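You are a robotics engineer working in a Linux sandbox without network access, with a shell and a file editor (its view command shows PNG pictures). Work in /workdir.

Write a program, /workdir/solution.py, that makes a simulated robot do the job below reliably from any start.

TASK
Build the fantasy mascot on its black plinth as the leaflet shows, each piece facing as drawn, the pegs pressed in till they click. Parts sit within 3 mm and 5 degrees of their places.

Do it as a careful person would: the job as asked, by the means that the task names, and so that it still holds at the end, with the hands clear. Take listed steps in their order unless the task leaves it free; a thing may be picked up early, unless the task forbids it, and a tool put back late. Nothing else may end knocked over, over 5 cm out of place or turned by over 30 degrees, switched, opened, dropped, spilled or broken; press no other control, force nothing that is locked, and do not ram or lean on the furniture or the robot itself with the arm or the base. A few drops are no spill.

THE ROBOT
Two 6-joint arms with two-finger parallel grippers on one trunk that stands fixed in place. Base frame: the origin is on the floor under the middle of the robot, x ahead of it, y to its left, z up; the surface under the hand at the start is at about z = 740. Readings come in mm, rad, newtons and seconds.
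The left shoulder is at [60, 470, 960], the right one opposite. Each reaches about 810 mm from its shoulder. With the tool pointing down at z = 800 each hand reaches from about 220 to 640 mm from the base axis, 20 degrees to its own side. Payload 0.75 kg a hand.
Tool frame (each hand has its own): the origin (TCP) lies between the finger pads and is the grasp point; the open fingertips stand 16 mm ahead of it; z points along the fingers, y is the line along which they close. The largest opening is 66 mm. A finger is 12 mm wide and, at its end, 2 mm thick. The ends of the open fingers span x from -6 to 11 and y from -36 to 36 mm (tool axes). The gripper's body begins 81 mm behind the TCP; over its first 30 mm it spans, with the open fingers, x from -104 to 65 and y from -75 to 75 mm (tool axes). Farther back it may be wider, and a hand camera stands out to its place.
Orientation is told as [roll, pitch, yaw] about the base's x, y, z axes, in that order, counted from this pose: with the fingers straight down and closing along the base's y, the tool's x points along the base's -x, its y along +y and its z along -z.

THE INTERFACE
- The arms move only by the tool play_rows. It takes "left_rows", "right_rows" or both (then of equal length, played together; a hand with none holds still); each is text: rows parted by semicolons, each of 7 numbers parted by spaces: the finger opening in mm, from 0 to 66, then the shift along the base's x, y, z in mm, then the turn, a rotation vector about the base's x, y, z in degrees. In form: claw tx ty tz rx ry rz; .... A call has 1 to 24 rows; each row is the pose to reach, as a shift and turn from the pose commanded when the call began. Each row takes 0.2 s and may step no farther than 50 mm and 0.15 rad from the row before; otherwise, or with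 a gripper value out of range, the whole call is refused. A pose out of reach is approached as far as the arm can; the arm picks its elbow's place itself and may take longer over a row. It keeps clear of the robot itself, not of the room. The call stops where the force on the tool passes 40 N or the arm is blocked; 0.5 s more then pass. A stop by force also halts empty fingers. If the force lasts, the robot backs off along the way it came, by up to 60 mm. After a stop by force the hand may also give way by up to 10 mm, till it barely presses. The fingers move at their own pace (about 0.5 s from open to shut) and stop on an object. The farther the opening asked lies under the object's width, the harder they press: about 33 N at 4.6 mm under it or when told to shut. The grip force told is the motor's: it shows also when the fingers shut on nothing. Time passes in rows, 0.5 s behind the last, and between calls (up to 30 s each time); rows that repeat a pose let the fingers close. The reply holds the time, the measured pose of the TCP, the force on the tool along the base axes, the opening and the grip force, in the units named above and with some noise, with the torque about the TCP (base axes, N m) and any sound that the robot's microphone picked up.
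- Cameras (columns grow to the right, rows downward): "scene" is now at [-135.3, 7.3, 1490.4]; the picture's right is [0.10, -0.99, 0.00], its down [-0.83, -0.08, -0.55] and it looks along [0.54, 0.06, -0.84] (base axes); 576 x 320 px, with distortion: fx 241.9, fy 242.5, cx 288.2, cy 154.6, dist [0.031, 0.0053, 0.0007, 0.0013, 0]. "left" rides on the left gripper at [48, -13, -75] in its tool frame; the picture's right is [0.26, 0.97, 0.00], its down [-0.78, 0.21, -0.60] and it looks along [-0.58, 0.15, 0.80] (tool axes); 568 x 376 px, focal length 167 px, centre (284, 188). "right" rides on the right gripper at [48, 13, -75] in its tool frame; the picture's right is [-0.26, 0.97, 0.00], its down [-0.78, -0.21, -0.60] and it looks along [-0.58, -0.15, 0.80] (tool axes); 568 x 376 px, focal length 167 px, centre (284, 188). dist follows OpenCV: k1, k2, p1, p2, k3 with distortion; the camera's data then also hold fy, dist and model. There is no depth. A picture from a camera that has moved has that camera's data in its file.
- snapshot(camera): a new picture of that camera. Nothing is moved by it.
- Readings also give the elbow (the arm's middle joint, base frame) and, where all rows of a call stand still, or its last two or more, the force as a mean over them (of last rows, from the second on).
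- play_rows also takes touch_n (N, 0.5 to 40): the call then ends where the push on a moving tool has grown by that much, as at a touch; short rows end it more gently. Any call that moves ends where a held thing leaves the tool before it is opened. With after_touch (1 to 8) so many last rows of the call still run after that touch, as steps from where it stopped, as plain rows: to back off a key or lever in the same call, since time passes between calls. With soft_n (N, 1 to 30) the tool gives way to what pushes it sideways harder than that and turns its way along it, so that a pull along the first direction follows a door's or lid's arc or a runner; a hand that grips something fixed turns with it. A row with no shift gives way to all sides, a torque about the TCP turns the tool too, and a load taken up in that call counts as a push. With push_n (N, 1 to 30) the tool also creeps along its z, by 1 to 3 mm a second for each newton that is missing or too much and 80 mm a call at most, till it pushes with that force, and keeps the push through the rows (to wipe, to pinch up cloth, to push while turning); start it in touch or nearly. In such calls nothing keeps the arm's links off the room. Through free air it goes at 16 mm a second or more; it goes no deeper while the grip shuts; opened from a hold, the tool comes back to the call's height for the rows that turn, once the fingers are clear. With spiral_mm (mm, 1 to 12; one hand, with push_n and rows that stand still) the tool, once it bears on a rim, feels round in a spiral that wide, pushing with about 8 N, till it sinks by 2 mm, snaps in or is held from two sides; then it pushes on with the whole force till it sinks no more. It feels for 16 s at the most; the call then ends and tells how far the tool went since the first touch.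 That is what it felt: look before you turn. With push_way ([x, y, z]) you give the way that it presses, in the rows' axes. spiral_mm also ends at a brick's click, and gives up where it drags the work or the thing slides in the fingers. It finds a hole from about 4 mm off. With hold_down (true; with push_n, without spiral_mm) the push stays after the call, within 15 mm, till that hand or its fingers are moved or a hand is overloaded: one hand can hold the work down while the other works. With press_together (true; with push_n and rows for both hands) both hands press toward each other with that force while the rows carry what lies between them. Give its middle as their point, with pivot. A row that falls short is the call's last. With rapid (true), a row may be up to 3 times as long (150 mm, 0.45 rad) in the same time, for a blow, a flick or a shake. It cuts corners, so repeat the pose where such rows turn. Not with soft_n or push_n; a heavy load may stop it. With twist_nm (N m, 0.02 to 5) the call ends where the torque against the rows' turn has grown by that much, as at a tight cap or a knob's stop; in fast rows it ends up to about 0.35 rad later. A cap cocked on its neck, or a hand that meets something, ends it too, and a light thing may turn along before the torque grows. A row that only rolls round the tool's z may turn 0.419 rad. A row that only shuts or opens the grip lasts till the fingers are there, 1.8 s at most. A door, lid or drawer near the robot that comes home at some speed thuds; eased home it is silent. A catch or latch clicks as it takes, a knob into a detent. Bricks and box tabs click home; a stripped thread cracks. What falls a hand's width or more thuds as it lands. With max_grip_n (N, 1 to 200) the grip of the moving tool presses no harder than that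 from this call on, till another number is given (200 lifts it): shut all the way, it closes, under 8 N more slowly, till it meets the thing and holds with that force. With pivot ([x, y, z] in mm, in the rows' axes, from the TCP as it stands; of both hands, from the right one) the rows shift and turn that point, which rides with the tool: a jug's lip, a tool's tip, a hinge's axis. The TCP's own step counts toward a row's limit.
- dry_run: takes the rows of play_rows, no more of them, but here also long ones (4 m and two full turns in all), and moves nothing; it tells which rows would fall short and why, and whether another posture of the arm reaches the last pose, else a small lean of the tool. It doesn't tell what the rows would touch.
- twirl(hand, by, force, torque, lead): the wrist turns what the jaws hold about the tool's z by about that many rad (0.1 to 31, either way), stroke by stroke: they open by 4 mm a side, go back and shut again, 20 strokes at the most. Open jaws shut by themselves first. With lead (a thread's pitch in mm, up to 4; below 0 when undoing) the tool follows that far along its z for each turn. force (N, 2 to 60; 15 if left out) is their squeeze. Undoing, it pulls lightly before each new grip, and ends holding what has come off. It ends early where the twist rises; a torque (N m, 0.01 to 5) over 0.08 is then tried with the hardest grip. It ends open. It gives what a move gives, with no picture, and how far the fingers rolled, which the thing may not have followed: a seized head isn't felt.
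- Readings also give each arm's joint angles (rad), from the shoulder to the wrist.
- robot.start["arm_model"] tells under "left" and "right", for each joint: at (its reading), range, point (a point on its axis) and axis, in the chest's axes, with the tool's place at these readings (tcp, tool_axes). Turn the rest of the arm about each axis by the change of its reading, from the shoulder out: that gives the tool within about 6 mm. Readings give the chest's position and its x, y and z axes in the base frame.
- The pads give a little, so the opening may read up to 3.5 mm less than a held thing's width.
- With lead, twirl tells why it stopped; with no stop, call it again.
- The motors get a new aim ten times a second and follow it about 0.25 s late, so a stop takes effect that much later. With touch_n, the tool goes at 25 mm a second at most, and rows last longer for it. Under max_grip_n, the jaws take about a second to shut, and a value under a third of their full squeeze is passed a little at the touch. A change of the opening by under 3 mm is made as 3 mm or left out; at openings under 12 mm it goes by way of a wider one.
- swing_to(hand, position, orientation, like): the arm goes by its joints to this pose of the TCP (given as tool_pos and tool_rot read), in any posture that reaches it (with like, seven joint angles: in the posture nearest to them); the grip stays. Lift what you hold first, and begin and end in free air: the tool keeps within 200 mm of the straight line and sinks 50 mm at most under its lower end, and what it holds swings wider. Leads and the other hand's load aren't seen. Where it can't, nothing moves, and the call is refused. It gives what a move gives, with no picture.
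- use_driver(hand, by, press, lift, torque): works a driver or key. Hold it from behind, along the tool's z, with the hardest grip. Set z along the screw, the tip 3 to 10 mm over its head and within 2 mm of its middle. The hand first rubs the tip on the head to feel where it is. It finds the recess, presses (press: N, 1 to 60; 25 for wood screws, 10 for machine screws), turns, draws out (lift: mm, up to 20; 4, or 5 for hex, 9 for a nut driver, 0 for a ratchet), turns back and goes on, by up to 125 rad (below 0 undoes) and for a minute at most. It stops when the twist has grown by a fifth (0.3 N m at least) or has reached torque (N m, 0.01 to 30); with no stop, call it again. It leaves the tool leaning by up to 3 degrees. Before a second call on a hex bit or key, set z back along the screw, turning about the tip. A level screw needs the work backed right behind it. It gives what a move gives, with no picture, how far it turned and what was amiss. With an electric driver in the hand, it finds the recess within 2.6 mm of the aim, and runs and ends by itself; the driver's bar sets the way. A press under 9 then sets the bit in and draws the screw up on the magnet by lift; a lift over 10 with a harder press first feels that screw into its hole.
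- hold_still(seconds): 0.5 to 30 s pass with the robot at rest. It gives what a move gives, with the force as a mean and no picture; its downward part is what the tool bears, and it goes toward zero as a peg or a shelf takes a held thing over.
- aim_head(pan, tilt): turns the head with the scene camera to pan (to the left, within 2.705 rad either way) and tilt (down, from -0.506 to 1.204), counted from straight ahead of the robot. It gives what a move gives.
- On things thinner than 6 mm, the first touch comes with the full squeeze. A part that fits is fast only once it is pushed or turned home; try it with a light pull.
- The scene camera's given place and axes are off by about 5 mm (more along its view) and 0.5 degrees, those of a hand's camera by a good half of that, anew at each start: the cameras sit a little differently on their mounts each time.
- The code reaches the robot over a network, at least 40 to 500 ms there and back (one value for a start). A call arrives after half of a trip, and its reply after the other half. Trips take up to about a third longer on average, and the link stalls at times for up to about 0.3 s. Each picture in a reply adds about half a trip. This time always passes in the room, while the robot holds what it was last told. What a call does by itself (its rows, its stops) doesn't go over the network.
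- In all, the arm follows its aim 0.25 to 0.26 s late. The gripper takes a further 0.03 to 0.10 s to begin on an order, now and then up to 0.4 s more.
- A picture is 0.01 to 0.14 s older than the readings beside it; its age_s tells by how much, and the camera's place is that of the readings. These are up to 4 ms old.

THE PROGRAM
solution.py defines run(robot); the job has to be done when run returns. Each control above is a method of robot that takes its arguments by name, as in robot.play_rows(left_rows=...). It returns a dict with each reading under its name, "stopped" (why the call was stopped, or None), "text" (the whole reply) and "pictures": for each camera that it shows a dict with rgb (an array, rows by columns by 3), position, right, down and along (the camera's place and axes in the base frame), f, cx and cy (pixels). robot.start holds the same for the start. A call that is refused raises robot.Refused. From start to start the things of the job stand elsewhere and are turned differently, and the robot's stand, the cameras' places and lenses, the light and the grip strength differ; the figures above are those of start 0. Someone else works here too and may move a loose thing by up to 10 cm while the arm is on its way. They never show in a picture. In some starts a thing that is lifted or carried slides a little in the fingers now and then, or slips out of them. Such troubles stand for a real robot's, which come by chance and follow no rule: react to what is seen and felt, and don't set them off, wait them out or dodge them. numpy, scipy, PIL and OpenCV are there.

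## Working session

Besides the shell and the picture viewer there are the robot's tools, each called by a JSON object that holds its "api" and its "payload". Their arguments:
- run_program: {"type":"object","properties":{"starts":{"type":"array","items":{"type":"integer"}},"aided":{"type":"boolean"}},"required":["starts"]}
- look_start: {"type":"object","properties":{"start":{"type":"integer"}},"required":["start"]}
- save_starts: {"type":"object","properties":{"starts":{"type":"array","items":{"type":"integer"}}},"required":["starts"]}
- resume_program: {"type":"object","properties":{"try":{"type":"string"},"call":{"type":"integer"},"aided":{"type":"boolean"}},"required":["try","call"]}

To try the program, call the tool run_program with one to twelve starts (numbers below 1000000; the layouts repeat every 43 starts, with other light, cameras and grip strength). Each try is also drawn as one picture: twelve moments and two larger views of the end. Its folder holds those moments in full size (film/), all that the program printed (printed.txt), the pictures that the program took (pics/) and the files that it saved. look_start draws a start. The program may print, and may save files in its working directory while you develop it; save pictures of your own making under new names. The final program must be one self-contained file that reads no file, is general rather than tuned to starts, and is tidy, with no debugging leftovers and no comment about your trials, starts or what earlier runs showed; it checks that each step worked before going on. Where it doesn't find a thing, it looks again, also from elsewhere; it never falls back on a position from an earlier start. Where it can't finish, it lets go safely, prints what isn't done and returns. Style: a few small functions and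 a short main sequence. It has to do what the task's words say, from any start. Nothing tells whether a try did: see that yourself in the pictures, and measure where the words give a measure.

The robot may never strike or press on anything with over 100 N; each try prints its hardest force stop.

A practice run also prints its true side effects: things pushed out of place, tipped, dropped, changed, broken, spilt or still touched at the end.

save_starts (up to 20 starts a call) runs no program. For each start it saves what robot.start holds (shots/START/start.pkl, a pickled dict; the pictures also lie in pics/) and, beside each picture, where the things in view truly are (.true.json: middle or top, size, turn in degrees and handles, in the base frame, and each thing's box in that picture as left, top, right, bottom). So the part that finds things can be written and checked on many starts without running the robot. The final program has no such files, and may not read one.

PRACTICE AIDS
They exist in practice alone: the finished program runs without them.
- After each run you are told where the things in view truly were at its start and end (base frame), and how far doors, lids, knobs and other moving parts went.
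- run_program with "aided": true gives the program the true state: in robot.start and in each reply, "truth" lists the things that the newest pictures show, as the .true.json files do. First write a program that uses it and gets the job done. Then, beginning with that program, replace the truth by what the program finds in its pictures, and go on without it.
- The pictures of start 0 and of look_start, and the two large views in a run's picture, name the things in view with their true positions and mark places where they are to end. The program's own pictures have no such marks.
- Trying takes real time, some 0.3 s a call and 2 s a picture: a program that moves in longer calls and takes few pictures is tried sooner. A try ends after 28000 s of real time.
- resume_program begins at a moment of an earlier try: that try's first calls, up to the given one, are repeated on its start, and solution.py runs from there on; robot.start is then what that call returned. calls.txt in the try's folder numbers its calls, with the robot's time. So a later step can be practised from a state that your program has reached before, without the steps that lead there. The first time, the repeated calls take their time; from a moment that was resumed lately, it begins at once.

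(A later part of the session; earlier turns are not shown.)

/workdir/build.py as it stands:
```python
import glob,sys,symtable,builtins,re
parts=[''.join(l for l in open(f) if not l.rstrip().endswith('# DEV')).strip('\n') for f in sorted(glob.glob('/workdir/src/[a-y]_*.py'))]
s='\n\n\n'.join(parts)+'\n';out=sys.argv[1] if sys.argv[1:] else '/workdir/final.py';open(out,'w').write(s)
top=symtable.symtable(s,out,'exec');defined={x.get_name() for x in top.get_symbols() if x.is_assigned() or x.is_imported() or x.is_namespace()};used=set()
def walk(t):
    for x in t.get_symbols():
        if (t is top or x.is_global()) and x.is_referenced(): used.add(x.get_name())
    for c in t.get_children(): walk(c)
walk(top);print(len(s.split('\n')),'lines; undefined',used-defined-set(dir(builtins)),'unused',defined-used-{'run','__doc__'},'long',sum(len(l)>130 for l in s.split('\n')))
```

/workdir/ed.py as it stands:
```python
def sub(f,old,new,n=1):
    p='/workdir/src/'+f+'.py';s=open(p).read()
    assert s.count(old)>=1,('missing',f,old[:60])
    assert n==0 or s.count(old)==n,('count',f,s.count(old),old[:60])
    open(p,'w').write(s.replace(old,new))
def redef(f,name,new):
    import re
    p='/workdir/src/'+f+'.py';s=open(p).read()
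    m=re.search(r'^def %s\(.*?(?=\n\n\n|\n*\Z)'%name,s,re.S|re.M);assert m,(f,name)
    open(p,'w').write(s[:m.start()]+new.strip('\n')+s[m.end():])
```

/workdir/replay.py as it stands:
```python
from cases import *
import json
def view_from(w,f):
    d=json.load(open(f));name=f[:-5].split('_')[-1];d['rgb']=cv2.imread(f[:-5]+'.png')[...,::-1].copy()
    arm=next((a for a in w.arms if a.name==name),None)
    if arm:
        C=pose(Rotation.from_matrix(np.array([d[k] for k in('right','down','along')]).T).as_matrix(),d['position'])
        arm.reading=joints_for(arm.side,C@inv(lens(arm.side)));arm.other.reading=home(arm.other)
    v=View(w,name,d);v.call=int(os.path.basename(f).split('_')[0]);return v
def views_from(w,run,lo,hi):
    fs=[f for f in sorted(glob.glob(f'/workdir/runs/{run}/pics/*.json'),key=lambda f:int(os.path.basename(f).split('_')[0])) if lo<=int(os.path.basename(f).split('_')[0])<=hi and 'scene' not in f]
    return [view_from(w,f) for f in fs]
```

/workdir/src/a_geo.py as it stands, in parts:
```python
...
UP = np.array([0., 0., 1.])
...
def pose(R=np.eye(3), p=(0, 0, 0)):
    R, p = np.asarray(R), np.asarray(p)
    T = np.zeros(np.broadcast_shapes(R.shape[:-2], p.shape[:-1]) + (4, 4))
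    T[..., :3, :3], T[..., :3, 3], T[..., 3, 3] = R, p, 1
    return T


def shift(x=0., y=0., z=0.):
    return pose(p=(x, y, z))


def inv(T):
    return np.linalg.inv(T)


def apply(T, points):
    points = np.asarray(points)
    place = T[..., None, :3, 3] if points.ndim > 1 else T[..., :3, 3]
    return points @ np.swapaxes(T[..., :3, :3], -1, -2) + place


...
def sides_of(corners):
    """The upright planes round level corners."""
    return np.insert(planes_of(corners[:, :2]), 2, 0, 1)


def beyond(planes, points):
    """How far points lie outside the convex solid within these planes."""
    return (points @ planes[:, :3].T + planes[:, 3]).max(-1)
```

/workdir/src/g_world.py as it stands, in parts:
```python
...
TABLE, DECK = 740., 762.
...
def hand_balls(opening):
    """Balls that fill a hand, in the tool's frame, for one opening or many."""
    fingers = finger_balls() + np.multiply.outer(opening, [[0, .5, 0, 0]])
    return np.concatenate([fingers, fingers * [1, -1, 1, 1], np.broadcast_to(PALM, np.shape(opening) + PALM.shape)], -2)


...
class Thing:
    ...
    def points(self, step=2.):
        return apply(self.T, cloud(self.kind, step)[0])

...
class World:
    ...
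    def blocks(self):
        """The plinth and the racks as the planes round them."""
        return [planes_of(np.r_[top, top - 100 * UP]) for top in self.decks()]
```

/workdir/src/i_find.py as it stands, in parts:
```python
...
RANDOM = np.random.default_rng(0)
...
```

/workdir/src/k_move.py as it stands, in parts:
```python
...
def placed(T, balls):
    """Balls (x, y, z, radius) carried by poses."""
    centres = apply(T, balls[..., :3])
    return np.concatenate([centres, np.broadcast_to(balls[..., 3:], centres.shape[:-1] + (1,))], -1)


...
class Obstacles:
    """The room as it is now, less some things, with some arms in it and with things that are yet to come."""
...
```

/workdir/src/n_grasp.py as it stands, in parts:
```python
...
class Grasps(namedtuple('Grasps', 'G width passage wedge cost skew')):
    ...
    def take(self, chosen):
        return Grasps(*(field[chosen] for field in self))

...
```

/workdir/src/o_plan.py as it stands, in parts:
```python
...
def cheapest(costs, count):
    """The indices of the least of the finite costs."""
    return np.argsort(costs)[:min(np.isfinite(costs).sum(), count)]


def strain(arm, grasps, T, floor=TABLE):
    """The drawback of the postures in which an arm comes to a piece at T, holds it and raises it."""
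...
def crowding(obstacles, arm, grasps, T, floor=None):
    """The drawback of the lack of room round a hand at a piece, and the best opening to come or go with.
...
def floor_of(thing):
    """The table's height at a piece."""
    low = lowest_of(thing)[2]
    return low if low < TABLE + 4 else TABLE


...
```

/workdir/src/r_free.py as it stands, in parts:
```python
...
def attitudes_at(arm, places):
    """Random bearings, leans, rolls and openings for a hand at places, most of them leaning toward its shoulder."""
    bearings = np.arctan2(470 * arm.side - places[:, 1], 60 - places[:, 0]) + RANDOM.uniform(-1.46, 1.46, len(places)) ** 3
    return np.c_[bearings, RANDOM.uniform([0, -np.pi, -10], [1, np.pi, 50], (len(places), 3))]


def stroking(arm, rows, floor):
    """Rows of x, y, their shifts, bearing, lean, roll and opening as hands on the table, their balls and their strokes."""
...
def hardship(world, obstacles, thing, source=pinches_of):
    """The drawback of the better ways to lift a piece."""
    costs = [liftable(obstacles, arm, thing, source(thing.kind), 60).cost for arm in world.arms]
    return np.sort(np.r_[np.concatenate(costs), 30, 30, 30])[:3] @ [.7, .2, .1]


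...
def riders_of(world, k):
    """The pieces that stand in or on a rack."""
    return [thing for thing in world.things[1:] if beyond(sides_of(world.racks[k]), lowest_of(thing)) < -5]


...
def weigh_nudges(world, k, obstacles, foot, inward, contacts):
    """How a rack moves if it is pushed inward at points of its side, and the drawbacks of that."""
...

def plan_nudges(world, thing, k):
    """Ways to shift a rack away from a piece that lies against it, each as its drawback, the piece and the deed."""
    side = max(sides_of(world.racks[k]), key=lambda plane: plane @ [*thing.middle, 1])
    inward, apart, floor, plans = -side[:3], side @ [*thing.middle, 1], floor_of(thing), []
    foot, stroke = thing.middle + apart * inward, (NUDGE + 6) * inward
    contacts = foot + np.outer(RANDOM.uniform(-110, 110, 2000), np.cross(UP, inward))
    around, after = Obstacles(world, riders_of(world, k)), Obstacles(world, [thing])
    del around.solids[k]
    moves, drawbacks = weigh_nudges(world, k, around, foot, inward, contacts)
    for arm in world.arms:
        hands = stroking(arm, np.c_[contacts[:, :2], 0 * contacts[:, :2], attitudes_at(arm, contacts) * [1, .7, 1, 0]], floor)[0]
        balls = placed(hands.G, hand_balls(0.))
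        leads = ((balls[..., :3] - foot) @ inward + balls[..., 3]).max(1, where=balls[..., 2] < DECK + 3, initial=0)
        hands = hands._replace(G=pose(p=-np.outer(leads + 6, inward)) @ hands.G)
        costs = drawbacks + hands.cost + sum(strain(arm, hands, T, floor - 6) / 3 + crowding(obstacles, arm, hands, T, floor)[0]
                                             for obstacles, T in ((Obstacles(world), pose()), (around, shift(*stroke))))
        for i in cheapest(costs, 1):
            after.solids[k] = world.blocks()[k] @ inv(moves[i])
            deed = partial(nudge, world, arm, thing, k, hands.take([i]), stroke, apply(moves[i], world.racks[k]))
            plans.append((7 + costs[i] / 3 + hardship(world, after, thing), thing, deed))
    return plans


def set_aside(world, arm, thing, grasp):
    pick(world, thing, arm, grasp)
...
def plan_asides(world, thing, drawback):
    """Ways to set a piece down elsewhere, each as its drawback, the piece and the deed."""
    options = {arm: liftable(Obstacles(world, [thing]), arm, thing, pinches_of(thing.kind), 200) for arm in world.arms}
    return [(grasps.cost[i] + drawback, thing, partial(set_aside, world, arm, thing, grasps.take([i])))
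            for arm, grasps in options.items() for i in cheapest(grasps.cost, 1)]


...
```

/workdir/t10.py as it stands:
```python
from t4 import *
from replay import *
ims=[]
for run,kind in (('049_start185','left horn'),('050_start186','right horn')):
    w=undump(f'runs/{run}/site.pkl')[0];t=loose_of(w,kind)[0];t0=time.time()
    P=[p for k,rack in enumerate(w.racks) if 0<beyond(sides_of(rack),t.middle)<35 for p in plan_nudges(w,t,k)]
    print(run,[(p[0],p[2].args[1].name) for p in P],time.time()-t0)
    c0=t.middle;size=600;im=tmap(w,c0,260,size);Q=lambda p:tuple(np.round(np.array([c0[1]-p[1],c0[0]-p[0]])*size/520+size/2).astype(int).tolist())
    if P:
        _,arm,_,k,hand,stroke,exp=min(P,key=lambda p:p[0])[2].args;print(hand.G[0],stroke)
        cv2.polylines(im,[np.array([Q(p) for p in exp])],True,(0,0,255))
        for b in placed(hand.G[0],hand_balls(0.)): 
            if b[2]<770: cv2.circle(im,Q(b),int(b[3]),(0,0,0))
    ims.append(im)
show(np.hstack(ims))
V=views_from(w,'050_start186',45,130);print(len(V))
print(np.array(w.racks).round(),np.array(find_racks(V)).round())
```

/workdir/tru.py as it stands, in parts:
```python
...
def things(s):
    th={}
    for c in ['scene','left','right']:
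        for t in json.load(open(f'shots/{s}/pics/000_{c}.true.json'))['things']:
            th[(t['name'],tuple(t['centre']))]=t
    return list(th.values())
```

View /workdir/v/a.png

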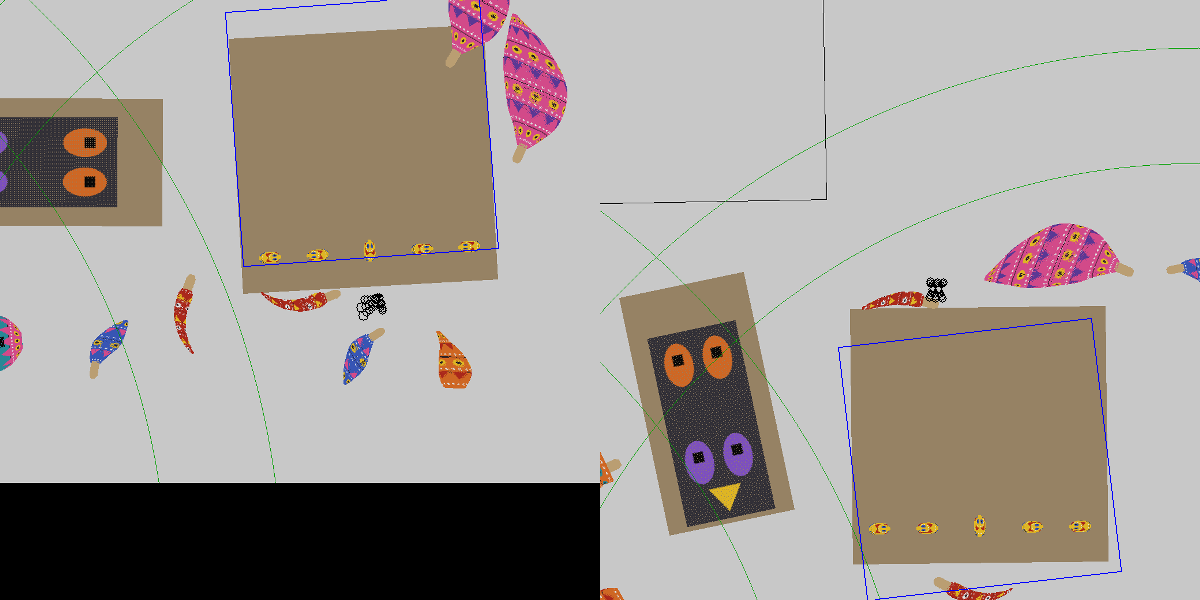

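```bash
cd /workdir && cat > e.py <<'E'
from ed import *
redef('r_free','plan_nudges','''def plan_nudges(world, thing, k):
    """Ways to shift a rack away from a piece that lies against it, or to clear the rack's way first."""
    side = max(sides_of(world.racks[k]), key=lambda plane: plane @ [*thing.middle, 1])
    inward, apart, floor, plans = -side[:3], side @ [*thing.middle, 1], floor_of(thing), []
    foot, stroke, riders = thing.middle + apart * inward, (NUDGE + 6) * inward, riders_of(world, k)
    contacts = foot + np.outer(RANDOM.uniform(-110, 110, 3000), np.cross(UP, inward))
    around, after = Obstacles(world, riders), Obstacles(world, [thing])
    del around.solids[k]
    moves, drawbacks = weigh_nudges(world, k, around, foot, inward, contacts)
    for arm in world.arms:
        hands = facing_rack(arm, contacts, inward, floor)
        costs = drawbacks + hands.cost + sum(strain(arm, hands, T, floor - 6) / 3 for T in (pose(), shift(*stroke)))
        chosen = cheapest(costs + RANDOM.uniform(0, 5, len(costs)), 400)
        for obstacles, share in ((Obstacles(world), 0), (around, .4), (around, 1))[:3 * len(chosen)]:
            costs[chosen] += crowding(obstacles, arm, hands.take(chosen), shift(*share * stroke), floor)[0]
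        for i in chosen[cheapest(costs[chosen], 1)]:
            after.solids[k], expected = world.blocks()[k] @ inv(moves[i]), apply(moves[i], world.racks[k])
            shoved = [other for other in world.things[1:] if other not in riders + [thing] and not other.seated
                      and beyond(sides_of(expected), other.points(4.)).min() < 3]
            cost = 7 + costs[i] / 3 + hardship(world, after, thing)
            plans.append((cost + 3 * len(shoved), thing, partial(nudge, world, arm, thing, k, hands.take([i]), stroke, expected)))
            plans += [plan for other in shoved for plan in plan_asides(world, other, cost)]
    return plans
''')
sub('r_free','''def plan_nudges(''','''def facing_rack(arm, contacts, inward, floor):
    """Random poses of the shut hand that stands on the table just short of points of a rack's side."""
    hands = stroking(arm, np.c_[contacts[:, :2], 0 * contacts[:, :2], attitudes_at(arm, contacts) * [1, .7, 1, 0]], floor)[0]
    balls = placed(hands.G, hand_balls(0.))
    leads = ((balls[..., :3] - contacts[0]) @ inward + balls[..., 3]).max(1, where=balls[..., 2] < DECK + 3, initial=0)
    return hands._replace(G=pose(p=-np.outer(leads + 6, inward)) @ hands.G)


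def plan_nudges(''')
E
python3 e.py; sed -i 's/print(run,\[(p\[0\],p\[2\].args\[1\].name) for p in P\],time.time()-t0)/print(run,[(round(p[0],1),p[1].kind,p[2].func.__name__,p[2].args[1].name) for p in P],time.time()-t0);P=[p for p in P if p[2].func is nudge]/; /^V=/d; /find_racks/d' t10.py; python3 t10.py; cat mkdev.py
```

```text
049_start185 [(np.float64(11.7), 'left horn', 'nudge', 'right'), (np.float64(12.8), 'left wing', 'set_aside', 'right')] 5.756677150726318
[[   0.991   -0.075    0.109  300.303]
 [  -0.05    -0.976   -0.213 -300.141]
 [   0.122    0.206   -0.971  755.481]
 [   0.       0.       0.       1.   ]] [30.95   1.752 -0.   ]
050_start186 [(np.float64(11.7), 'right horn', 'nudge', 'right'), (np.float64(10.6), 'left horn', 'set_aside', 'right')] 3.179476261138916
[[  -0.746    0.666    0.009  554.512]
 [   0.666    0.746    0.006 -268.961]
 [  -0.003    0.011   -1.     757.277]
 [   0.       0.       0.       1.   ]] [-31.    -0.31  -0.  ]
# self-contained development build (with logs) -> solution.py
import glob,sys
s='import glob,pickle,sys,time,os\n'+'\n\n'.join(open(f).read() for f in sorted(glob.glob('/workdir/src/[a-y]_*.py')))
d=open('/workdir/dev.py').read().split('\n',2)[2].replace('try: run(Spy(robot))','try: _run(Spy(robot))')
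open('/workdir/solution.py','w').write(s+'\n'+d+'\n_run=run\nrun=%s\n'%(sys.argv[1] if len(sys.argv)>1 else 'full'))
```

```bash
cd /workdir && python3 build.py && python3 mkdev.py medium
```

```text
3038 lines; undefined set() unused {'Seat', '_'} long 5
```

{"api": "run_program", "payload": {"starts": [227,228,229,231,240,233,239,241]}}

```text
start 227: the program ran to its end; ended at 815 s after 388 calls; force stops 0; side effects: none; picture: runs/051_start227/film.png
truly, at the start (base frame, mm): mascot plinth middle [515.0, -20.0, 751.0], turned -90.0 degrees; mascot body middle [393.0, 168.0, 773.0], turned -85.0 degrees; front leg middle [323.0, 137.0, 749.0], turned 75.0 degrees; front leg middle [666.0, 357.0, 749.0], turned -166.0 degrees; big hind leg middle [712.0, 325.0, 750.0], turned -4.0 degrees; big hind leg middle [414.0, -56.0, 750.0], turned -167.0 degrees; back spine middle [501.0, -168.0, 771.0], turned -93.0 degrees; back spine middle [498.0, -209.0, 771.0], turned 87.0 degrees; back spine middle [497.0, -255.0, 771.0], turned -3.0 degrees; back spine middle [493.0, -300.0, 771.0], turned -93.0 degrees; back spine middle [491.0, -341.0, 771.0], turned 87.0 degrees; ruffed neck middle [705.0, 249.0, 757.0], turned -32.0 degrees; curved tail middle [492.0, 212.0, 748.0], turned 7.0 degrees; left wing middle [363.0, -272.0, 744.0], turned 62.0 degrees; right wing middle [646.0, 12.0, 747.0], turned -129.0 degrees; mascot head middle [520.0, 460.0, 761.0], turned -135.0 degrees
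truly, at the end (base frame, mm): mascot plinth middle [515.0, -20.0, 751.0], turned -90.0 degrees; mascot body middle [393.0, 168.0, 773.0], turned -85.0 degrees; front leg middle [389.0, 453.0, 755.0], turned -148.0 degrees; big hind leg middle [724.0, 297.0, 750.0], turned 28.0 degrees; big hind leg middle [414.0, -56.0, 750.0], turned -167.0 degrees; back spine middle [493.0, -300.0, 771.0], turned -93.0 degrees; ruffed neck middle [705.0, 249.0, 757.0], turned -32.0 degrees; curved tail middle [492.0, 212.0, 748.0], turned 7.0 degrees; left wing middle [363.0, -272.0, 744.0], turned 62.0 degrees; right wing middle [598.0, -447.0, 747.0], turned 55.0 degrees; mascot head middle [520.0, 460.0, 761.0], turned -135.0 degrees; tail flame middle [337.0, -79.0, 747.0], turned 23.0 degrees; left horn middle [333.0, -444.0, 744.0], turned 20.0 degrees; left ear middle [351.0, -194.0, 745.0], turned 136.0 degrees; right horn middle [422.0, -132.0, 746.0], turned 126.0 degrees; right ear middle [457.0, -461.0, 745.0], turned -9.0 degrees

start 228: the program ran to its end; ended at 1115 s after 460 calls; force stops 9, the hardest at 60 N; side effects: none; picture: runs/051_start228/film.png
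truly, at the start (base frame, mm): mascot plinth middle [426.0, -21.0, 751.0], turned -90.0 degrees; mascot body middle [264.0, 81.0, 773.0], turned -85.0 degrees; front leg middle [553.0, 5.0, 749.0], turned -104.0 degrees; front leg middle [556.0, 192.0, 749.0], turned -155.0 degrees; big hind leg middle [480.0, 368.0, 750.0], turned -100.0 degrees; big hind leg middle [552.0, 85.0, 750.0], turned 115.0 degrees; back spine middle [344.0, -219.0, 771.0], turned -87.0 degrees; back spine middle [347.0, -260.0, 771.0], turned 93.0 degrees; back spine middle [350.0, -305.0, 771.0], turned 3.0 degrees; back spine middle [352.0, -350.0, 771.0], turned -87.0 degrees; back spine middle [354.0, -392.0, 771.0], turned 93.0 degrees; ruffed neck middle [414.0, 358.0, 761.0], turned 90.0 degrees; curved tail middle [439.0, 477.0, 748.0], turned -91.0 degrees; left wing middle [567.0, -389.0, 757.0], turned 58.0 degrees; right wing middle [487.0, -439.0, 747.0], turned 66.0 degrees; mascot head middle [276.0, 252.0, 761.0], turned 10.0 degrees
truly, at the end (base frame, mm): mascot plinth middle [426.0, -21.0, 751.0], turned -90.0 degrees; mascot body middle [264.0, 81.0, 773.0], turned -85.0 degrees; front leg middle [556.0, 192.0, 749.0], turned -155.0 degrees; big hind leg middle [552.0, 85.0, 750.0], turned 115.0 degrees; back spine middle [374.0, -294.0, 771.0], turned -2.0 degrees; back spine middle [372.0, -339.0, 771.0], turned -92.0 degrees; back spine middle [370.0, -381.0, 771.0], turned 88.0 degrees; ruffed neck middle [328.0, 424.0, 757.0], turned 23.0 degrees; curved tail middle [439.0, 477.0, 748.0], turned -91.0 degrees; left wing middle [580.0, -393.0, 758.0], turned 62.0 degrees; right wing middle [487.0, -439.0, 747.0], turned 66.0 degrees; mascot head middle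 [276.0, 252.0, 761.0], turned 10.0 degrees; tail flame middle [256.0, -379.0, 747.0], turned 88.0 degrees; left horn middle [311.0, -247.0, 747.0], turned -160.0 degrees; left ear middle [276.0, -140.0, 745.0], turned 115.0 degrees; right horn middle [357.0, -49.0, 746.0], turned 161.0 degrees

start 229: the program ran to its end; ended at 513 s after 322 calls; force stops 0; side effects: none; picture: runs/051_start229/film.png
truly, at the start (base frame, mm): mascot plinth middle [451.0, -47.0, 751.0], turned 11.0 degrees; mascot body middle [271.0, 187.0, 773.0], turned -71.0 degrees; front leg middle [520.0, 91.0, 749.0], turned -99.0 degrees; front leg middle [446.0, 79.0, 749.0], turned 40.0 degrees; big hind leg middle [447.0, 418.0, 750.0], turned -103.0 degrees; big hind leg middle [386.0, 68.0, 750.0], turned -155.0 degrees; back spine middle [340.0, -195.0, 771.0], turned -90.0 degrees; back spine middle [340.0, -237.0, 771.0], turned 90.0 degrees; back spine middle [341.0, -282.0, 771.0], turned 0.0 degrees; back spine middle [340.0, -327.0, 771.0], turned -90.0 degrees; back spine middle [340.0, -369.0, 771.0], turned 90.0 degrees; ruffed neck middle [572.0, 301.0, 757.0], turned 109.0 degrees; curved tail middle [357.0, 434.0, 748.0], turned -175.0 degrees; left wing middle [434.0, -504.0, 744.0], turned 72.0 degrees; right wing middle [564.0, -352.0, 747.0], turned 128.0 degrees; mascot head middle [256.0, 347.0, 761.0], turned -98.0 degrees
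truly, at the end (base frame, mm): mascot plinth middle [451.0, -47.0, 751.0], turned 11.0 degrees; mascot body middle [243.0, 151.0, 773.0], turned -69.0 degrees; front leg middle [520.0, 91.0, 749.0], turned -99.0 degrees; front leg middle [446.0, 79.0, 749.0], turned 40.0 degrees; big hind leg middle [447.0, 418.0, 750.0], turned -103.0 degrees; big hind leg middle [386.0, 68.0, 750.0], turned -155.0 degrees; back spine middle [319.0, -197.0, 771.0], turned -90.0 degrees; back spine middle [319.0, -239.0, 771.0], turned 90.0 degrees; back spine middle [321.0, -284.0, 771.0], turned 0.0 degrees; back spine middle [320.0, -329.0, 771.0], turned -90.0 degrees; back spine middle [320.0, -371.0, 771.0], turned 90.0 degrees; ruffed neck middle [572.0, 301.0, 757.0], turned 109.0 degrees; curved tail middle [357.0, 434.0, 748.0], turned -175.0 degrees; left wing middle [434.0, -504.0, 744.0], turned 72.0 degrees; right wing middle [564.0, -352.0, 747.0], turned 128.0 degrees; mascot head middle [256.0, 347.0, 761.0], turned -98.0 degrees

start 231: the program ran to its end; ended at 658 s after 291 calls; force stops 0; side effects: none; picture: runs/051_start231/film.png
truly, at the start (base frame, mm): mascot plinth middle [465.0, 30.0, 751.0], turned -90.0 degrees; mascot body middle [345.0, 269.0, 773.0], turned 90.0 degrees; front leg middle [599.0, 144.0, 749.0], turned -18.0 degrees; front leg middle [337.0, 32.0, 749.0], turned -46.0 degrees; big hind leg middle [631.0, 319.0, 750.0], turned -80.0 degrees; big hind leg middle [573.0, -27.0, 750.0], turned 164.0 degrees; back spine middle [390.0, -145.0, 771.0], turned -90.0 degrees; back spine middle [390.0, -187.0, 771.0], turned 90.0 degrees; back spine middle [391.0, -232.0, 771.0], turned 0.0 degrees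; back spine middle [390.0, -277.0, 771.0], turned -90.0 degrees; back spine middle [390.0, -319.0, 771.0], turned 90.0 degrees; ruffed neck middle [654.0, 397.0, 757.0], turned -161.0 degrees; curved tail middle [426.0, 253.0, 748.0], turned 167.0 degrees; left wing middle [608.0, -341.0, 748.0], turned -21.0 degrees; right wing middle [634.0, 44.0, 747.0], turned 113.0 degrees; mascot head middle [479.0, 507.0, 761.0], turned 73.0 degrees
truly, at the end (base frame, mm): mascot plinth middle [465.0, 30.0, 751.0], turned -90.0 degrees; mascot body middle [345.0, 269.0, 773.0], turned 90.0 degrees; front leg middle [599.0, 144.0, 749.0], turned -18.0 degrees; front leg middle [397.0, 466.0, 781.0], turned -47.0 degrees; big hind leg middle [631.0, 319.0, 750.0], turned -80.0 degrees; big hind leg middle [573.0, -27.0, 750.0], turned 164.0 degrees; back spine middle [390.0, -145.0, 771.0], turned -90.0 degrees; back spine middle [390.0, -187.0, 771.0], turned 90.0 degrees; back spine middle [390.0, -277.0, 771.0], turned -90.0 degrees; back spine middle [390.0, -319.0, 771.0], turned 90.0 degrees; ruffed neck middle [654.0, 397.0, 757.0], turned -161.0 degrees; curved tail middle [426.0, 253.0, 748.0], turned 167.0 degrees; left wing middle [603.0, -380.0, 744.0], turned -29.0 degrees; right wing middle [582.0, 493.0, 747.0], turned 119.0 degrees; mascot head middle [479.0, 507.0, 761.0], turned 73.0 degrees; tail flame middle [305.0, -61.0, 747.0], turned -71.0 degrees

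start 240: the program ran to its end; ended at 946 s after 401 calls; force stops 0; side effects: none; picture: runs/051_start240/film.png
truly, at the start (base frame, mm): mascot plinth middle [580.0, 71.0, 751.0], turned -127.0 degrees; mascot body middle [353.0, 367.0, 773.0], turned -75.0 degrees; front leg middle [489.0, 460.0, 749.0], turned -106.0 degrees; front leg middle [402.0, 90.0, 749.0], turned -66.0 degrees; big hind leg middle [522.0, 174.0, 750.0], turned -180.0 degrees; big hind leg middle [680.0, 324.0, 750.0], turned 3.0 degrees; back spine middle [440.0, -95.0, 771.0], turned -90.0 degrees; back spine middle [440.0, -137.0, 771.0], turned 90.0 degrees; back spine middle [441.0, -182.0, 771.0], turned 0.0 degrees; back spine middle [440.0, -227.0, 771.0], turned -90.0 degrees; back spine middle [440.0, -269.0, 771.0], turned 90.0 degrees; ruffed neck middle [695.0, 384.0, 757.0], turned -39.0 degrees; curved tail middle [382.0, 208.0, 748.0], turned 81.0 degrees; left wing middle [547.0, -348.0, 744.0], turned -157.0 degrees; right wing middle [677.0, -107.0, 747.0], turned -37.0 degrees; mascot head middle [472.0, 605.0, 761.0], turned -85.0 degrees
truly, at the end (base frame, mm): mascot plinth middle [580.0, 71.0, 751.0], turned -127.0 degrees; mascot body middle [353.0, 367.0, 773.0], turned -75.0 degrees; front leg middle [489.0, 460.0, 749.0], turned -106.0 degrees; front leg middle [340.0, -214.0, 749.0], turned 145.0 degrees; big hind leg middle [522.0, 174.0, 750.0], turned -180.0 degrees; big hind leg middle [680.0, 324.0, 750.0], turned 3.0 degrees; back spine middle [441.0, -87.0, 771.0], turned -98.0 degrees; back spine middle [436.0, -128.0, 771.0], turned 82.0 degrees; back spine middle [431.0, -173.0, 771.0], turned -8.0 degrees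; back spine middle [423.0, -218.0, 771.0], turned -98.0 degrees; back spine middle [418.0, -259.0, 771.0], turned 82.0 degrees; ruffed neck middle [695.0, 384.0, 757.0], turned -39.0 degrees; curved tail middle [382.0, 208.0, 748.0], turned 81.0 degrees; right wing middle [671.0, -142.0, 747.0], turned -79.0 degrees; mascot head middle [472.0, 605.0, 761.0], turned -85.0 degrees; tail flame middle [334.0, -145.0, 747.0], turned 87.0 degrees

start 233: the program ran to its end; ended at 627 s after 310 calls; force stops 0; side effects: none; picture: runs/051_start233/film.png
truly, at the start (base frame, mm): mascot plinth middle [522.0, 33.0, 751.0], turned -87.0 degrees; mascot body middle [369.0, 255.0, 773.0], turned -65.0 degrees; front leg middle [670.0, 363.0, 749.0], turned 145.0 degrees; front leg middle [574.0, 420.0, 749.0], turned 113.0 degrees; big hind leg middle [495.0, 425.0, 750.0], turned 21.0 degrees; big hind leg middle [656.0, 276.0, 750.0], turned -11.0 degrees; back spine middle [476.0, -132.0, 771.0], turned -91.0 degrees; back spine middle [475.0, -174.0, 771.0], turned 89.0 degrees; back spine middle [476.0, -219.0, 771.0], turned -1.0 degrees; back spine middle [473.0, -264.0, 771.0], turned -91.0 degrees; back spine middle [472.0, -306.0, 771.0], turned 89.0 degrees; ruffed neck middle [518.0, 280.0, 780.0], turned 2.0 degrees; curved tail middle [384.0, 85.0, 748.0], turned 160.0 degrees; left wing middle [680.0, -343.0, 751.0], turned -28.0 degrees; right wing middle [716.0, -269.0, 747.0], turned 116.0 degrees; mascot head middle [376.0, 424.0, 761.0], turned -63.0 degrees
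truly, at the end (base frame, mm): mascot plinth middle [522.0, 33.0, 751.0], turned -87.0 degrees; mascot body middle [369.0, 255.0, 773.0], turned -65.0 degrees; front leg middle [670.0, 363.0, 749.0], turned 145.0 degrees; front leg middle [422.0, 333.0, 781.0], turned 110.0 degrees; big hind leg middle [499.0, 427.0, 750.0], turned 33.0 degrees; big hind leg middle [656.0, 276.0, 750.0], turned -11.0 degrees; back spine middle [476.0, -132.0, 771.0], turned -91.0 degrees; back spine middle [475.0, -174.0, 771.0], turned 89.0 degrees; back spine middle [475.0, -219.0, 771.0], turned -1.0 degrees; back spine middle [473.0, -264.0, 771.0], turned -91.0 degrees; ruffed neck middle [465.0, 403.0, 757.0], turned 138.0 degrees; curved tail middle [384.0, 85.0, 748.0], turned 160.0 degrees; left wing middle [376.0, -216.0, 747.0], turned 141.0 degrees; right wing middle [390.0, -412.0, 747.0], turned -169.0 degrees; mascot head middle [376.0, 424.0, 761.0], turned -63.0 degrees; tail flame middle [418.0, -45.0, 747.0], turned -91.0 degrees

start 239: the program ran to its end; ended at 338 s after 206 calls; force stops 0; side effects: none; picture: runs/051_start239/film.png
truly, at the start (base frame, mm): mascot plinth middle [373.0, -37.0, 751.0], turned -78.0 degrees; mascot body middle [286.0, 187.0, 773.0], turned -80.0 degrees; front leg middle [616.0, 186.0, 749.0], turned 116.0 degrees; front leg middle [579.0, 369.0, 749.0], turned -45.0 degrees; big hind leg middle [341.0, 347.0, 750.0], turned 18.0 degrees; big hind leg middle [566.0, 20.0, 750.0], turned -17.0 degrees; back spine middle [340.0, -195.0, 771.0], turned -90.0 degrees; back spine middle [340.0, -237.0, 771.0], turned 90.0 degrees; back spine middle [341.0, -282.0, 771.0], turned 0.0 degrees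; back spine middle [340.0, -327.0, 771.0], turned -90.0 degrees; back spine middle [340.0, -369.0, 771.0], turned 90.0 degrees; ruffed neck middle [549.0, 308.0, 757.0], turned 111.0 degrees; curved tail middle [564.0, 123.0, 748.0], turned -86.0 degrees; left wing middle [250.0, -300.0, 744.0], turned -94.0 degrees; right wing middle [571.0, -237.0, 747.0], turned 173.0 degrees; mascot head middle [300.0, 463.0, 761.0], turned -60.0 degrees
truly, at the end (base frame, mm): mascot plinth middle [317.0, -24.0, 751.0], turned -79.0 degrees; mascot body middle [286.0, 187.0, 773.0], turned -80.0 degrees; front leg middle [616.0, 186.0, 749.0], turned 116.0 degrees; front leg middle [579.0, 369.0, 749.0], turned -45.0 degrees; big hind leg middle [341.0, 347.0, 750.0], turned 18.0 degrees; big hind leg middle [566.0, 20.0, 750.0], turned -17.0 degrees; back spine middle [340.0, -195.0, 771.0], turned -90.0 degrees; back spine middle [340.0, -237.0, 771.0], turned 90.0 degrees; back spine middle [341.0, -282.0, 771.0], turned 0.0 degrees; back spine middle [340.0, -327.0, 771.0], turned -90.0 degrees; back spine middle [340.0, -369.0, 771.0], turned 90.0 degrees; ruffed neck middle [549.0, 308.0, 757.0], turned 111.0 degrees; curved tail middle [564.0, 123.0, 748.0], turned -86.0 degrees; left wing middle [250.0, -300.0, 744.0], turned -94.0 degrees; right wing middle [571.0, -237.0, 747.0], turned 173.0 degrees; mascot head middle [300.0, 463.0, 761.0], turned -60.0 degrees

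start 241: the program ran to its end; ended at 456 s after 227 calls; force stops 0; side effects: none; picture: runs/051_start241/film.png
truly, at the start (base frame, mm): mascot plinth middle [465.0, 80.0, 751.0], turned -90.0 degrees; mascot body middle [340.0, 320.0, 773.0], turned -61.0 degrees; front leg middle [597.0, 82.0, 749.0], turned 144.0 degrees; front leg middle [627.0, 342.0, 749.0], turned 176.0 degrees; big hind leg middle [507.0, 513.0, 750.0], turned 53.0 degrees; big hind leg middle [561.0, 199.0, 750.0], turned 71.0 degrees; back spine middle [415.0, -70.0, 771.0], turned -98.0 degrees; back spine middle [409.0, -111.0, 771.0], turned 82.0 degrees; back spine middle [404.0, -156.0, 771.0], turned -8.0 degrees; back spine middle [397.0, -201.0, 771.0], turned -98.0 degrees; back spine middle [391.0, -242.0, 771.0], turned 82.0 degrees; ruffed neck middle [329.0, 67.0, 757.0], turned -115.0 degrees; curved tail middle [563.0, 132.0, 748.0], turned 7.0 degrees; left wing middle [684.0, -196.0, 744.0], turned 34.0 degrees; right wing middle [332.0, -138.0, 747.0], turned 107.0 degrees; mascot head middle [445.0, 566.0, 761.0], turned 180.0 degrees
truly, at the end (base frame, mm): mascot plinth middle [465.0, 80.0, 751.0], turned -90.0 degrees; mascot body middle [340.0, 320.0, 773.0], turned -61.0 degrees; front leg middle [585.0, 75.0, 749.0], turned 65.0 degrees; front leg middle [627.0, 342.0, 749.0], turned 176.0 degrees; big hind leg middle [507.0, 513.0, 750.0], turned 53.0 degrees; big hind leg middle [561.0, 199.0, 750.0], turned 71.0 degrees; back spine middle [409.0, -111.0, 771.0], turned 82.0 degrees; back spine middle [404.0, -156.0, 771.0], turned -8.0 degrees; back spine middle [397.0, -201.0, 771.0], turned -98.0 degrees; ruffed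 neck middle [329.0, 67.0, 757.0], turned -115.0 degrees; curved tail middle [562.0, 134.0, 748.0], turned 11.0 degrees; left wing middle [291.0, -52.0, 744.0], turned 159.0 degrees; right wing middle [332.0, -138.0, 747.0], turned 107.0 degrees; mascot head middle [445.0, 566.0, 761.0], turned 180.0 degrees; tail flame middle [314.0, 170.0, 747.0], turned -71.0 degrees; left horn middle [590.0, -357.0, 744.0], turned 90.0 degrees
```

```bash
cd /workdir; for s in 227 228 229 231; do echo == $s; ./lg 051_start$s 0 9999 "SITE|PUSHED|TROUBLE|FOUND|ODD|NUDGED|TEXT" 26 165 | sed -E 's/([0-9]\.[0-9])[0-9]{3,}/\1/g; s/ yaw.* low [0-9.]*//'; done
```

```text
== 227
[358 45] FOUND 20 [315.919 -456.577 704.521 461.324]
[358 76] SITE hind leg [705. 327.2 747.7] 30.0 11.8 ('push', 'left', 'hind leg')
[410 79] PUSHED [-11. -64. 0.] [23.189] expected hind leg [715.5 310.7 747.7]
[410 101] SITE left ear [613.7 -55.1 746.5] 30.0 13.2 ('push', 'right', 'left ear')
[475 104] PUSHED [10. -62. 0.] [0.] expected left ear [599.6 -78.5 746.5]
[475 116] SITE left ear [602.3 -97.5 745.4] 30.0 11.4 ('push', 'right', 'left ear')
[511 118] PUSHED [10. 36. 0.] [-0.] expected left ear [610.7 -67.3 745.4]
[511 131] SITE left ear [618.3 -82.7 745.6] 30.0 9.8 ('push', 'right', 'left ear')
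[549 133] PUSHED [-39. 14. 0.] [-0.] expected left ear [605.5 -69.2 745.6]
[549 133] SITE left ear [614.5 -64.6 744.4] 30.0 7.6 ('set_aside', 'right', 'left ear')
[579 147] SITE right wing [637.3 14.4 746.2] 30.0 14.8 ('rake', 'left', 'right wing')
[710 171] PUSHED [-14. -83. 0.] [6.9] expected right wing [594. -41.2 746.2]
[760 186] PUSHED [4. -41. 0.] [6.9] expected right wing [590.9 -63.2 746.7]
[788 204] SITE right wing [592.3 -57.9 747. ] 11.8 9.0 ('set_aside', 'right', 'right wing')
== 228
[263 38] FOUND 20 [256.971 -448.956 573.301 477.283]
[263 39] SITE front leg [555. 4.5 747.9] 10.1 6.4 ('set_aside', 'left', 'front leg')
[304 88] SITE hind leg [480.9 368.2 750.2] 8.9 12.2 ('set_aside', 'left', 'front leg')
[304 126] SITE left horn [311.3 -247. 746.7] 18.3 10.9 ('nudge', 'right', 'left horn')
[347 126] TEXT 203 play_rows ['stopped in row 8 (right hand): the force on the tool passed its limit at 60 N (the readings are from after the stop); the commanded po
[348 126] TROUBLE 205 the arm was stopped ['clear_site', 'nudge', 'stroke_table', 'glide', 'follow']
[366 161] SITE left horn [311.7 -246.8 745.3] 15.8 10.8 ('nudge', 'right', 'left horn')
[406 161] TEXT 219 play_rows ['stopped in row 6 (right hand): the force on the tool passed its limit at 45 N (the readings are from after the stop); the commanded po
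[408 161] TROUBLE 221 the arm was stopped ['clear_site', 'nudge', 'stroke_table', 'glide', 'follow']
[421 194] SITE left horn [311.8 -246.9 745.9] 15.9 10.8 ('nudge', 'right', 'left horn')
[462 194] TEXT 234 play_rows ['stopped in row 8 (right hand): the force on the tool passed its limit at 48 N (the readings are from after the stop); the commanded po
[463 194] TROUBLE 236 the arm was stopped ['clear_site', 'nudge', 'stroke_table', 'glide', 'follow']
[477 224] SITE left horn [311.9 -246.8 745.6] 18.7 10.8 ('nudge', 'right', 'left horn')
[521 224] TEXT 250 play_rows ['stopped in row 7 (right hand): the force on the tool passed its limit at 47 N (the readings are from after the stop); the commanded po
[522 224] TROUBLE 252 the arm was stopped ['clear_site', 'nudge', 'stroke_table', 'glide', 'follow']
[538 255] SITE left horn [311.8 -246.9 745.5] 15.7 10.8 ('nudge', 'right', 'left horn')
[580 255] TEXT 266 play_rows ['stopped in row 7 (right hand): the force on the tool passed its limit at 48 N (the readings are from after the stop); the commanded po
[582 255] TROUBLE 268 the arm was stopped ['clear_site', 'nudge', 'stroke_table', 'glide', 'follow']
[595 286] SITE left horn [311.7 -246.9 745.5] 15.9 10.9 ('nudge', 'right', 'left horn')
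[637 286] TEXT 281 play_rows ['stopped in row 8 (right hand): the force on the tool passed its limit at 46 N (the readings are from after the stop); the commanded po
[639 286] TROUBLE 283 the arm was stopped ['clear_site', 'nudge', 'stroke_table', 'glide', 'follow']
[653 320] SITE left horn [311.6 -246.6 745.6] 15.8 10.8 ('nudge', 'right', 'left horn')
[696 320] TEXT 297 play_rows ['stopped in row 7 (right hand): the force on the tool passed its limit at 44 N (the readings are from after the stop); the commanded po
[698 320] TROUBLE 299 the arm was stopped ['clear_site', 'nudge', 'stroke_table', 'glide', 'follow']
[714 355] SITE left horn [311.3 -247. 745.1] 16.0 10.8 ('nudge', 'right', 'left horn')
[755 355] TEXT 313 play_rows ['stopped in row 6 (right hand): the force on the tool passed its limit at 50 N (the readings are from after the stop); the commanded po
== 229
[397 62] FOUND 20 [221.351 -507.557 572.875 437.176]
[397 103] SITE right horn [538.7 -212.3 750.8] 30.0 10.8 ('set_aside', 'right', 'left horn')
[448 135] SITE right horn [538.7 -212.3 750.8] 30.0 7.7 ('nudge', 'right', 'right horn')
[497 135] NUDGED [0. 24.7 0. ] mm [0. 0. 1.7] deg [0. 19.7 0. ] mm [0. 0. 0.2] deg 3 5
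== 231
[320 39] FOUND 20 [305.821 -390.283 654.978 502.556]
[320 98] SITE right horn [348.6 -226.3 744.2] 9.7 12.8 ('set_aside', 'right', 'spine')
[320 115] SITE right ear [594.8 -177.8 742.9] 30.0 12.4 ('set_aside', 'right', 'right ear')
[380 142] SITE left wing [601.8 -347.9 745.5] 30.0 12.9 ('push', 'right', 'left wing')
[430 146] PUSHED [9. -61. 0.] [-0.] expected left wing [593.9 -351.5 745.5]
[430 163] SITE right wing [632.2 38.6 747. ] 30.0 14.6 ('rake', 'right', 'right wing')
[539 184] PUSHED [10. 73. 0.] [7.] expected right wing [619.6 89.3 747. ]
[594 205] PUSHED [-16. 43. 0.] [7.] expected right wing [617. 97.1 745.9]
[621 222] SITE right wing [624.1 90. 745.4] 30.0 9.5 ('set_aside', 'left', 'right wing')
```

```bash
cd /workdir; grep -A4 -E "SITE left horn" runs/051_start228/say.txt | grep -v weigh | cut -c1-260 | sed -n 1,14p; echo; grep -E "touch|stroked|NUDGED" runs/051_start228/say.txt runs/051_start229/say.txt | cut -c1-150; ./lg 051_start228 756 9999 "SITE|TROUBLE|ODD|NUDGED" 20 150; sed -n '/^def glide/,/^def /p;/^def steer/,/^def /p' src/k_move.py
```

```text
[304 126] SITE left horn [ 311.3 -247.   746.7] yaw -161 tilt 82 low 740.2 18.308472727407285 10.99170319715518 ('nudge', 'right', 'left horn')
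[344 126]   touch [ 1.5  1.  -1.4] [-2.5  0.2 17.2]
[347 126]    TEXT 203 play_rows ['stopped in row 8 (right hand): the force on the tool passed its limit at 60 N (the readings are from after the stop); the commanded pose is now the measured one']
[347 126] CUT ['stopped in row 8 (right hand): the force on the tool passed its limit at 60 N (the readings are from after the stop); the commanded pose is now the measured one']
[348 126] TROUBLE 205 the arm was stopped ['clear_site', 'nudge', 'stroke_table', 'glide', 'follow']
--
[366 161] SITE left horn [ 311.7 -246.8  745.3] yaw -161 tilt 83 low 738.9 15.88946644502336 10.887074406545793 ('nudge', 'right', 'left horn')
[405 161]   touch [-0.2  0.4  0.4] [-12.5  -5.8  26.7]
[406 161]    TEXT 219 play_rows ['stopped in row 6 (right hand): the force on the tool passed its limit at 45 N (the readings are from after the stop); the commanded pose is now the measured one']
[406 161] CUT ['stopped in row 6 (right hand): the force on the tool passed its limit at 45 N (the readings are from after the stop); the commanded pose is now the measured one']
[408 161] TROUBLE 221 the arm was stopped ['clear_site', 'nudge', 'stroke_table', 'glide', 'follow']
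--
[421 194] SITE left horn [ 311.8 -246.9  745.9] yaw -160 tilt 84 low 739.2 15.954353990170349 10.851242802597161 ('nudge', 'right', 'left horn')
[460 194]   touch [-1.  -0.   0.8] [-10.3  -6.9  26.2]

runs/051_start228/say.txt:[344 126]   touch [ 1.5  1.  -1.4] [-2.5  0.2 17.2]
runs/051_start228/say.txt:[405 161]   touch [-0.2  0.4  0.4] [-12.5  -5.8  26.7]
runs/051_start228/say.txt:[460 194]   touch [-1.  -0.   0.8] [-10.3  -6.9  26.2]
runs/051_start228/say.txt:[519 224]   touch [-0.4  0.2  0. ] [-9.9 -5.9 21.7]
runs/051_start228/say.txt:[578 255]   touch [0.7 0.9 1.1] [-10.3  -4.3  25.7]
runs/051_start228/say.txt:[635 286]   touch [0.6 1.5 0.7] [-10.2  -4.1  25.4]
runs/051_start228/say.txt:[694 320]   touch [-0.3 -0.4 -0.2] [-5.7 -3.3 24.1]
runs/051_start228/say.txt:[754 355]   touch [-0.6  0.5  0.7] [-11.1  -4.1  25.4]
runs/051_start228/say.txt:[806 391]   touch [ 0.1 -1.1  0.1] [-7.1 -4.4 23.3]
runs/051_start228/say.txt:[862 424]   touch [0.2 0.5 1.6] [-11.2  -5.5  29.8]
runs/051_start228/say.txt:[864 424]   stroked [29.  -0.7  0.3] [-8.1 -6.8  6.4]
runs/051_start228/say.txt:[873 425]   NUDGED [24.8 -0.   0. ] mm [0.  0.  1.3] deg [23.   4.1  0. ] mm [ 0.   0.  -1.5] deg 3 5
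runs/051_start228/say.txt:[911 449]   touch [-1.5  0.3  1.2] [-12.9 -11.8  12.3]
runs/051_start228/say.txt:[913 449]   stroked [16.  31.3 -0.3] [-11.4 -12.2   4.5]
runs/051_start228/say.txt:[966 478]   touch [-0.5  0.5  0.4] [-12.2 -13.1   9.7]
runs/051_start228/say.txt:[968 478]   stroked [ 30.4 -26.7  -0.2] [-12.1  -9.9   3.4]
runs/051_start229/say.txt:[486 135]   touch [ 0.4 -0.2 -1.3] [-6.  -2.4  6.1]
runs/051_start229/say.txt:[488 135]   stroked [-27.2  -1.9   3. ] [14.1  4.1 -4.8]
runs/051_start229/say.txt:[497 135]   NUDGED [ 0.  24.7  0. ] mm [0.  0.  1.7] deg [ 0.  19.7  0. ] mm [0.  0.  0.2] deg 3 5
[757 355] TROUBLE 315 the arm was stopped ['clear_site', 'nudge', 'stroke_table', 'glide', 'follow']
[768 391] SITE left horn [311.4 -246.8 745.4] yaw -160 tilt 83 low 739.0 15.675338205927007 10.905263975602924 ('nudge', 'right', 'left horn')
[810 391] TROUBLE 330 the arm was stopped ['clear_site', 'nudge', 'stroke_table', 'glide', 'follow']
[822 424] SITE left horn [311.4 -246.6 745.1] yaw -160 tilt 82 low 738.8 16.075715059418624 10.93164325907409 ('nudge', 'right', 'left horn')
[873 425] NUDGED [24.8 -0. 0. ] mm [0. 0. 1.3] deg [23. 4.1 0. ] mm [0. 0. -1.5] deg 3 5
[880 426] SITE right horn [357.6 -49.2 746.5] yaw 161 tilt 82 low 740.7 7.5271081115158776 7.595140862468812 ('set_aside', 'right', 'right horn')
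[880 449] SITE left ear [524.1 -51.4 745.3] yaw 4 tilt 102 low 739.2 30.0 9.706076348179904 ('push', 'right', 'left ear')
[928 478] SITE left ear [526. -22. 745.6] yaw 15 tilt 103 low 739.5 30.0 8.170270364663644 ('push', 'right', 'left ear')
[985 480] SITE left ear [539.4 -46.1 746.7] yaw -2 tilt 103 low 740.6 30.0 9.62508439972239 ('set_aside', 'right', 'left ear')
[1010 482] SITE right ear [519.3 -90.9 745. ] yaw -21 tilt 101 low 738.8 30.0 7.794062399623426 ('set_aside', 'right', 'right ear')
[1031 484] ODD neck [414.8 358.7 762.3] yaw 97 tilt 94 low 741.6 False ('left', 1, 'cost 4.7 at [-4. 0. 17.] z [-0.71 0. 0.71] y [-0. -1. 0.] w 41 p 4
[1053 486] ODD neck [315.1 406.9 765.2] yaw 77 tilt 94 low 744.7 False ('left', 1, 'cost 3.6 at [-3. 0. -12.] z [-1. 0. -0.] y [0. 1. 0.] w 7 p 8 wedg
[1083 487] ODD neck [329.1 436.4 761.2] yaw 2 tilt 84 low 742.9 False ('left', 1, 'cost 4.8 at [-9. -1. 9.] z [-0.97 -0.26 0. ] y [-0.26 0.97 0. ] w 4
[1097 488] TROUBLE 450 the fingers missed the neck ['medium', 'set_aside', 'pick', 'take_hold']
def glide(arm, *poses, pace=.5, still=False, **options):
    follow({arm: straight(arm, *poses)}, pace, still, **options)


def home(arm):
```

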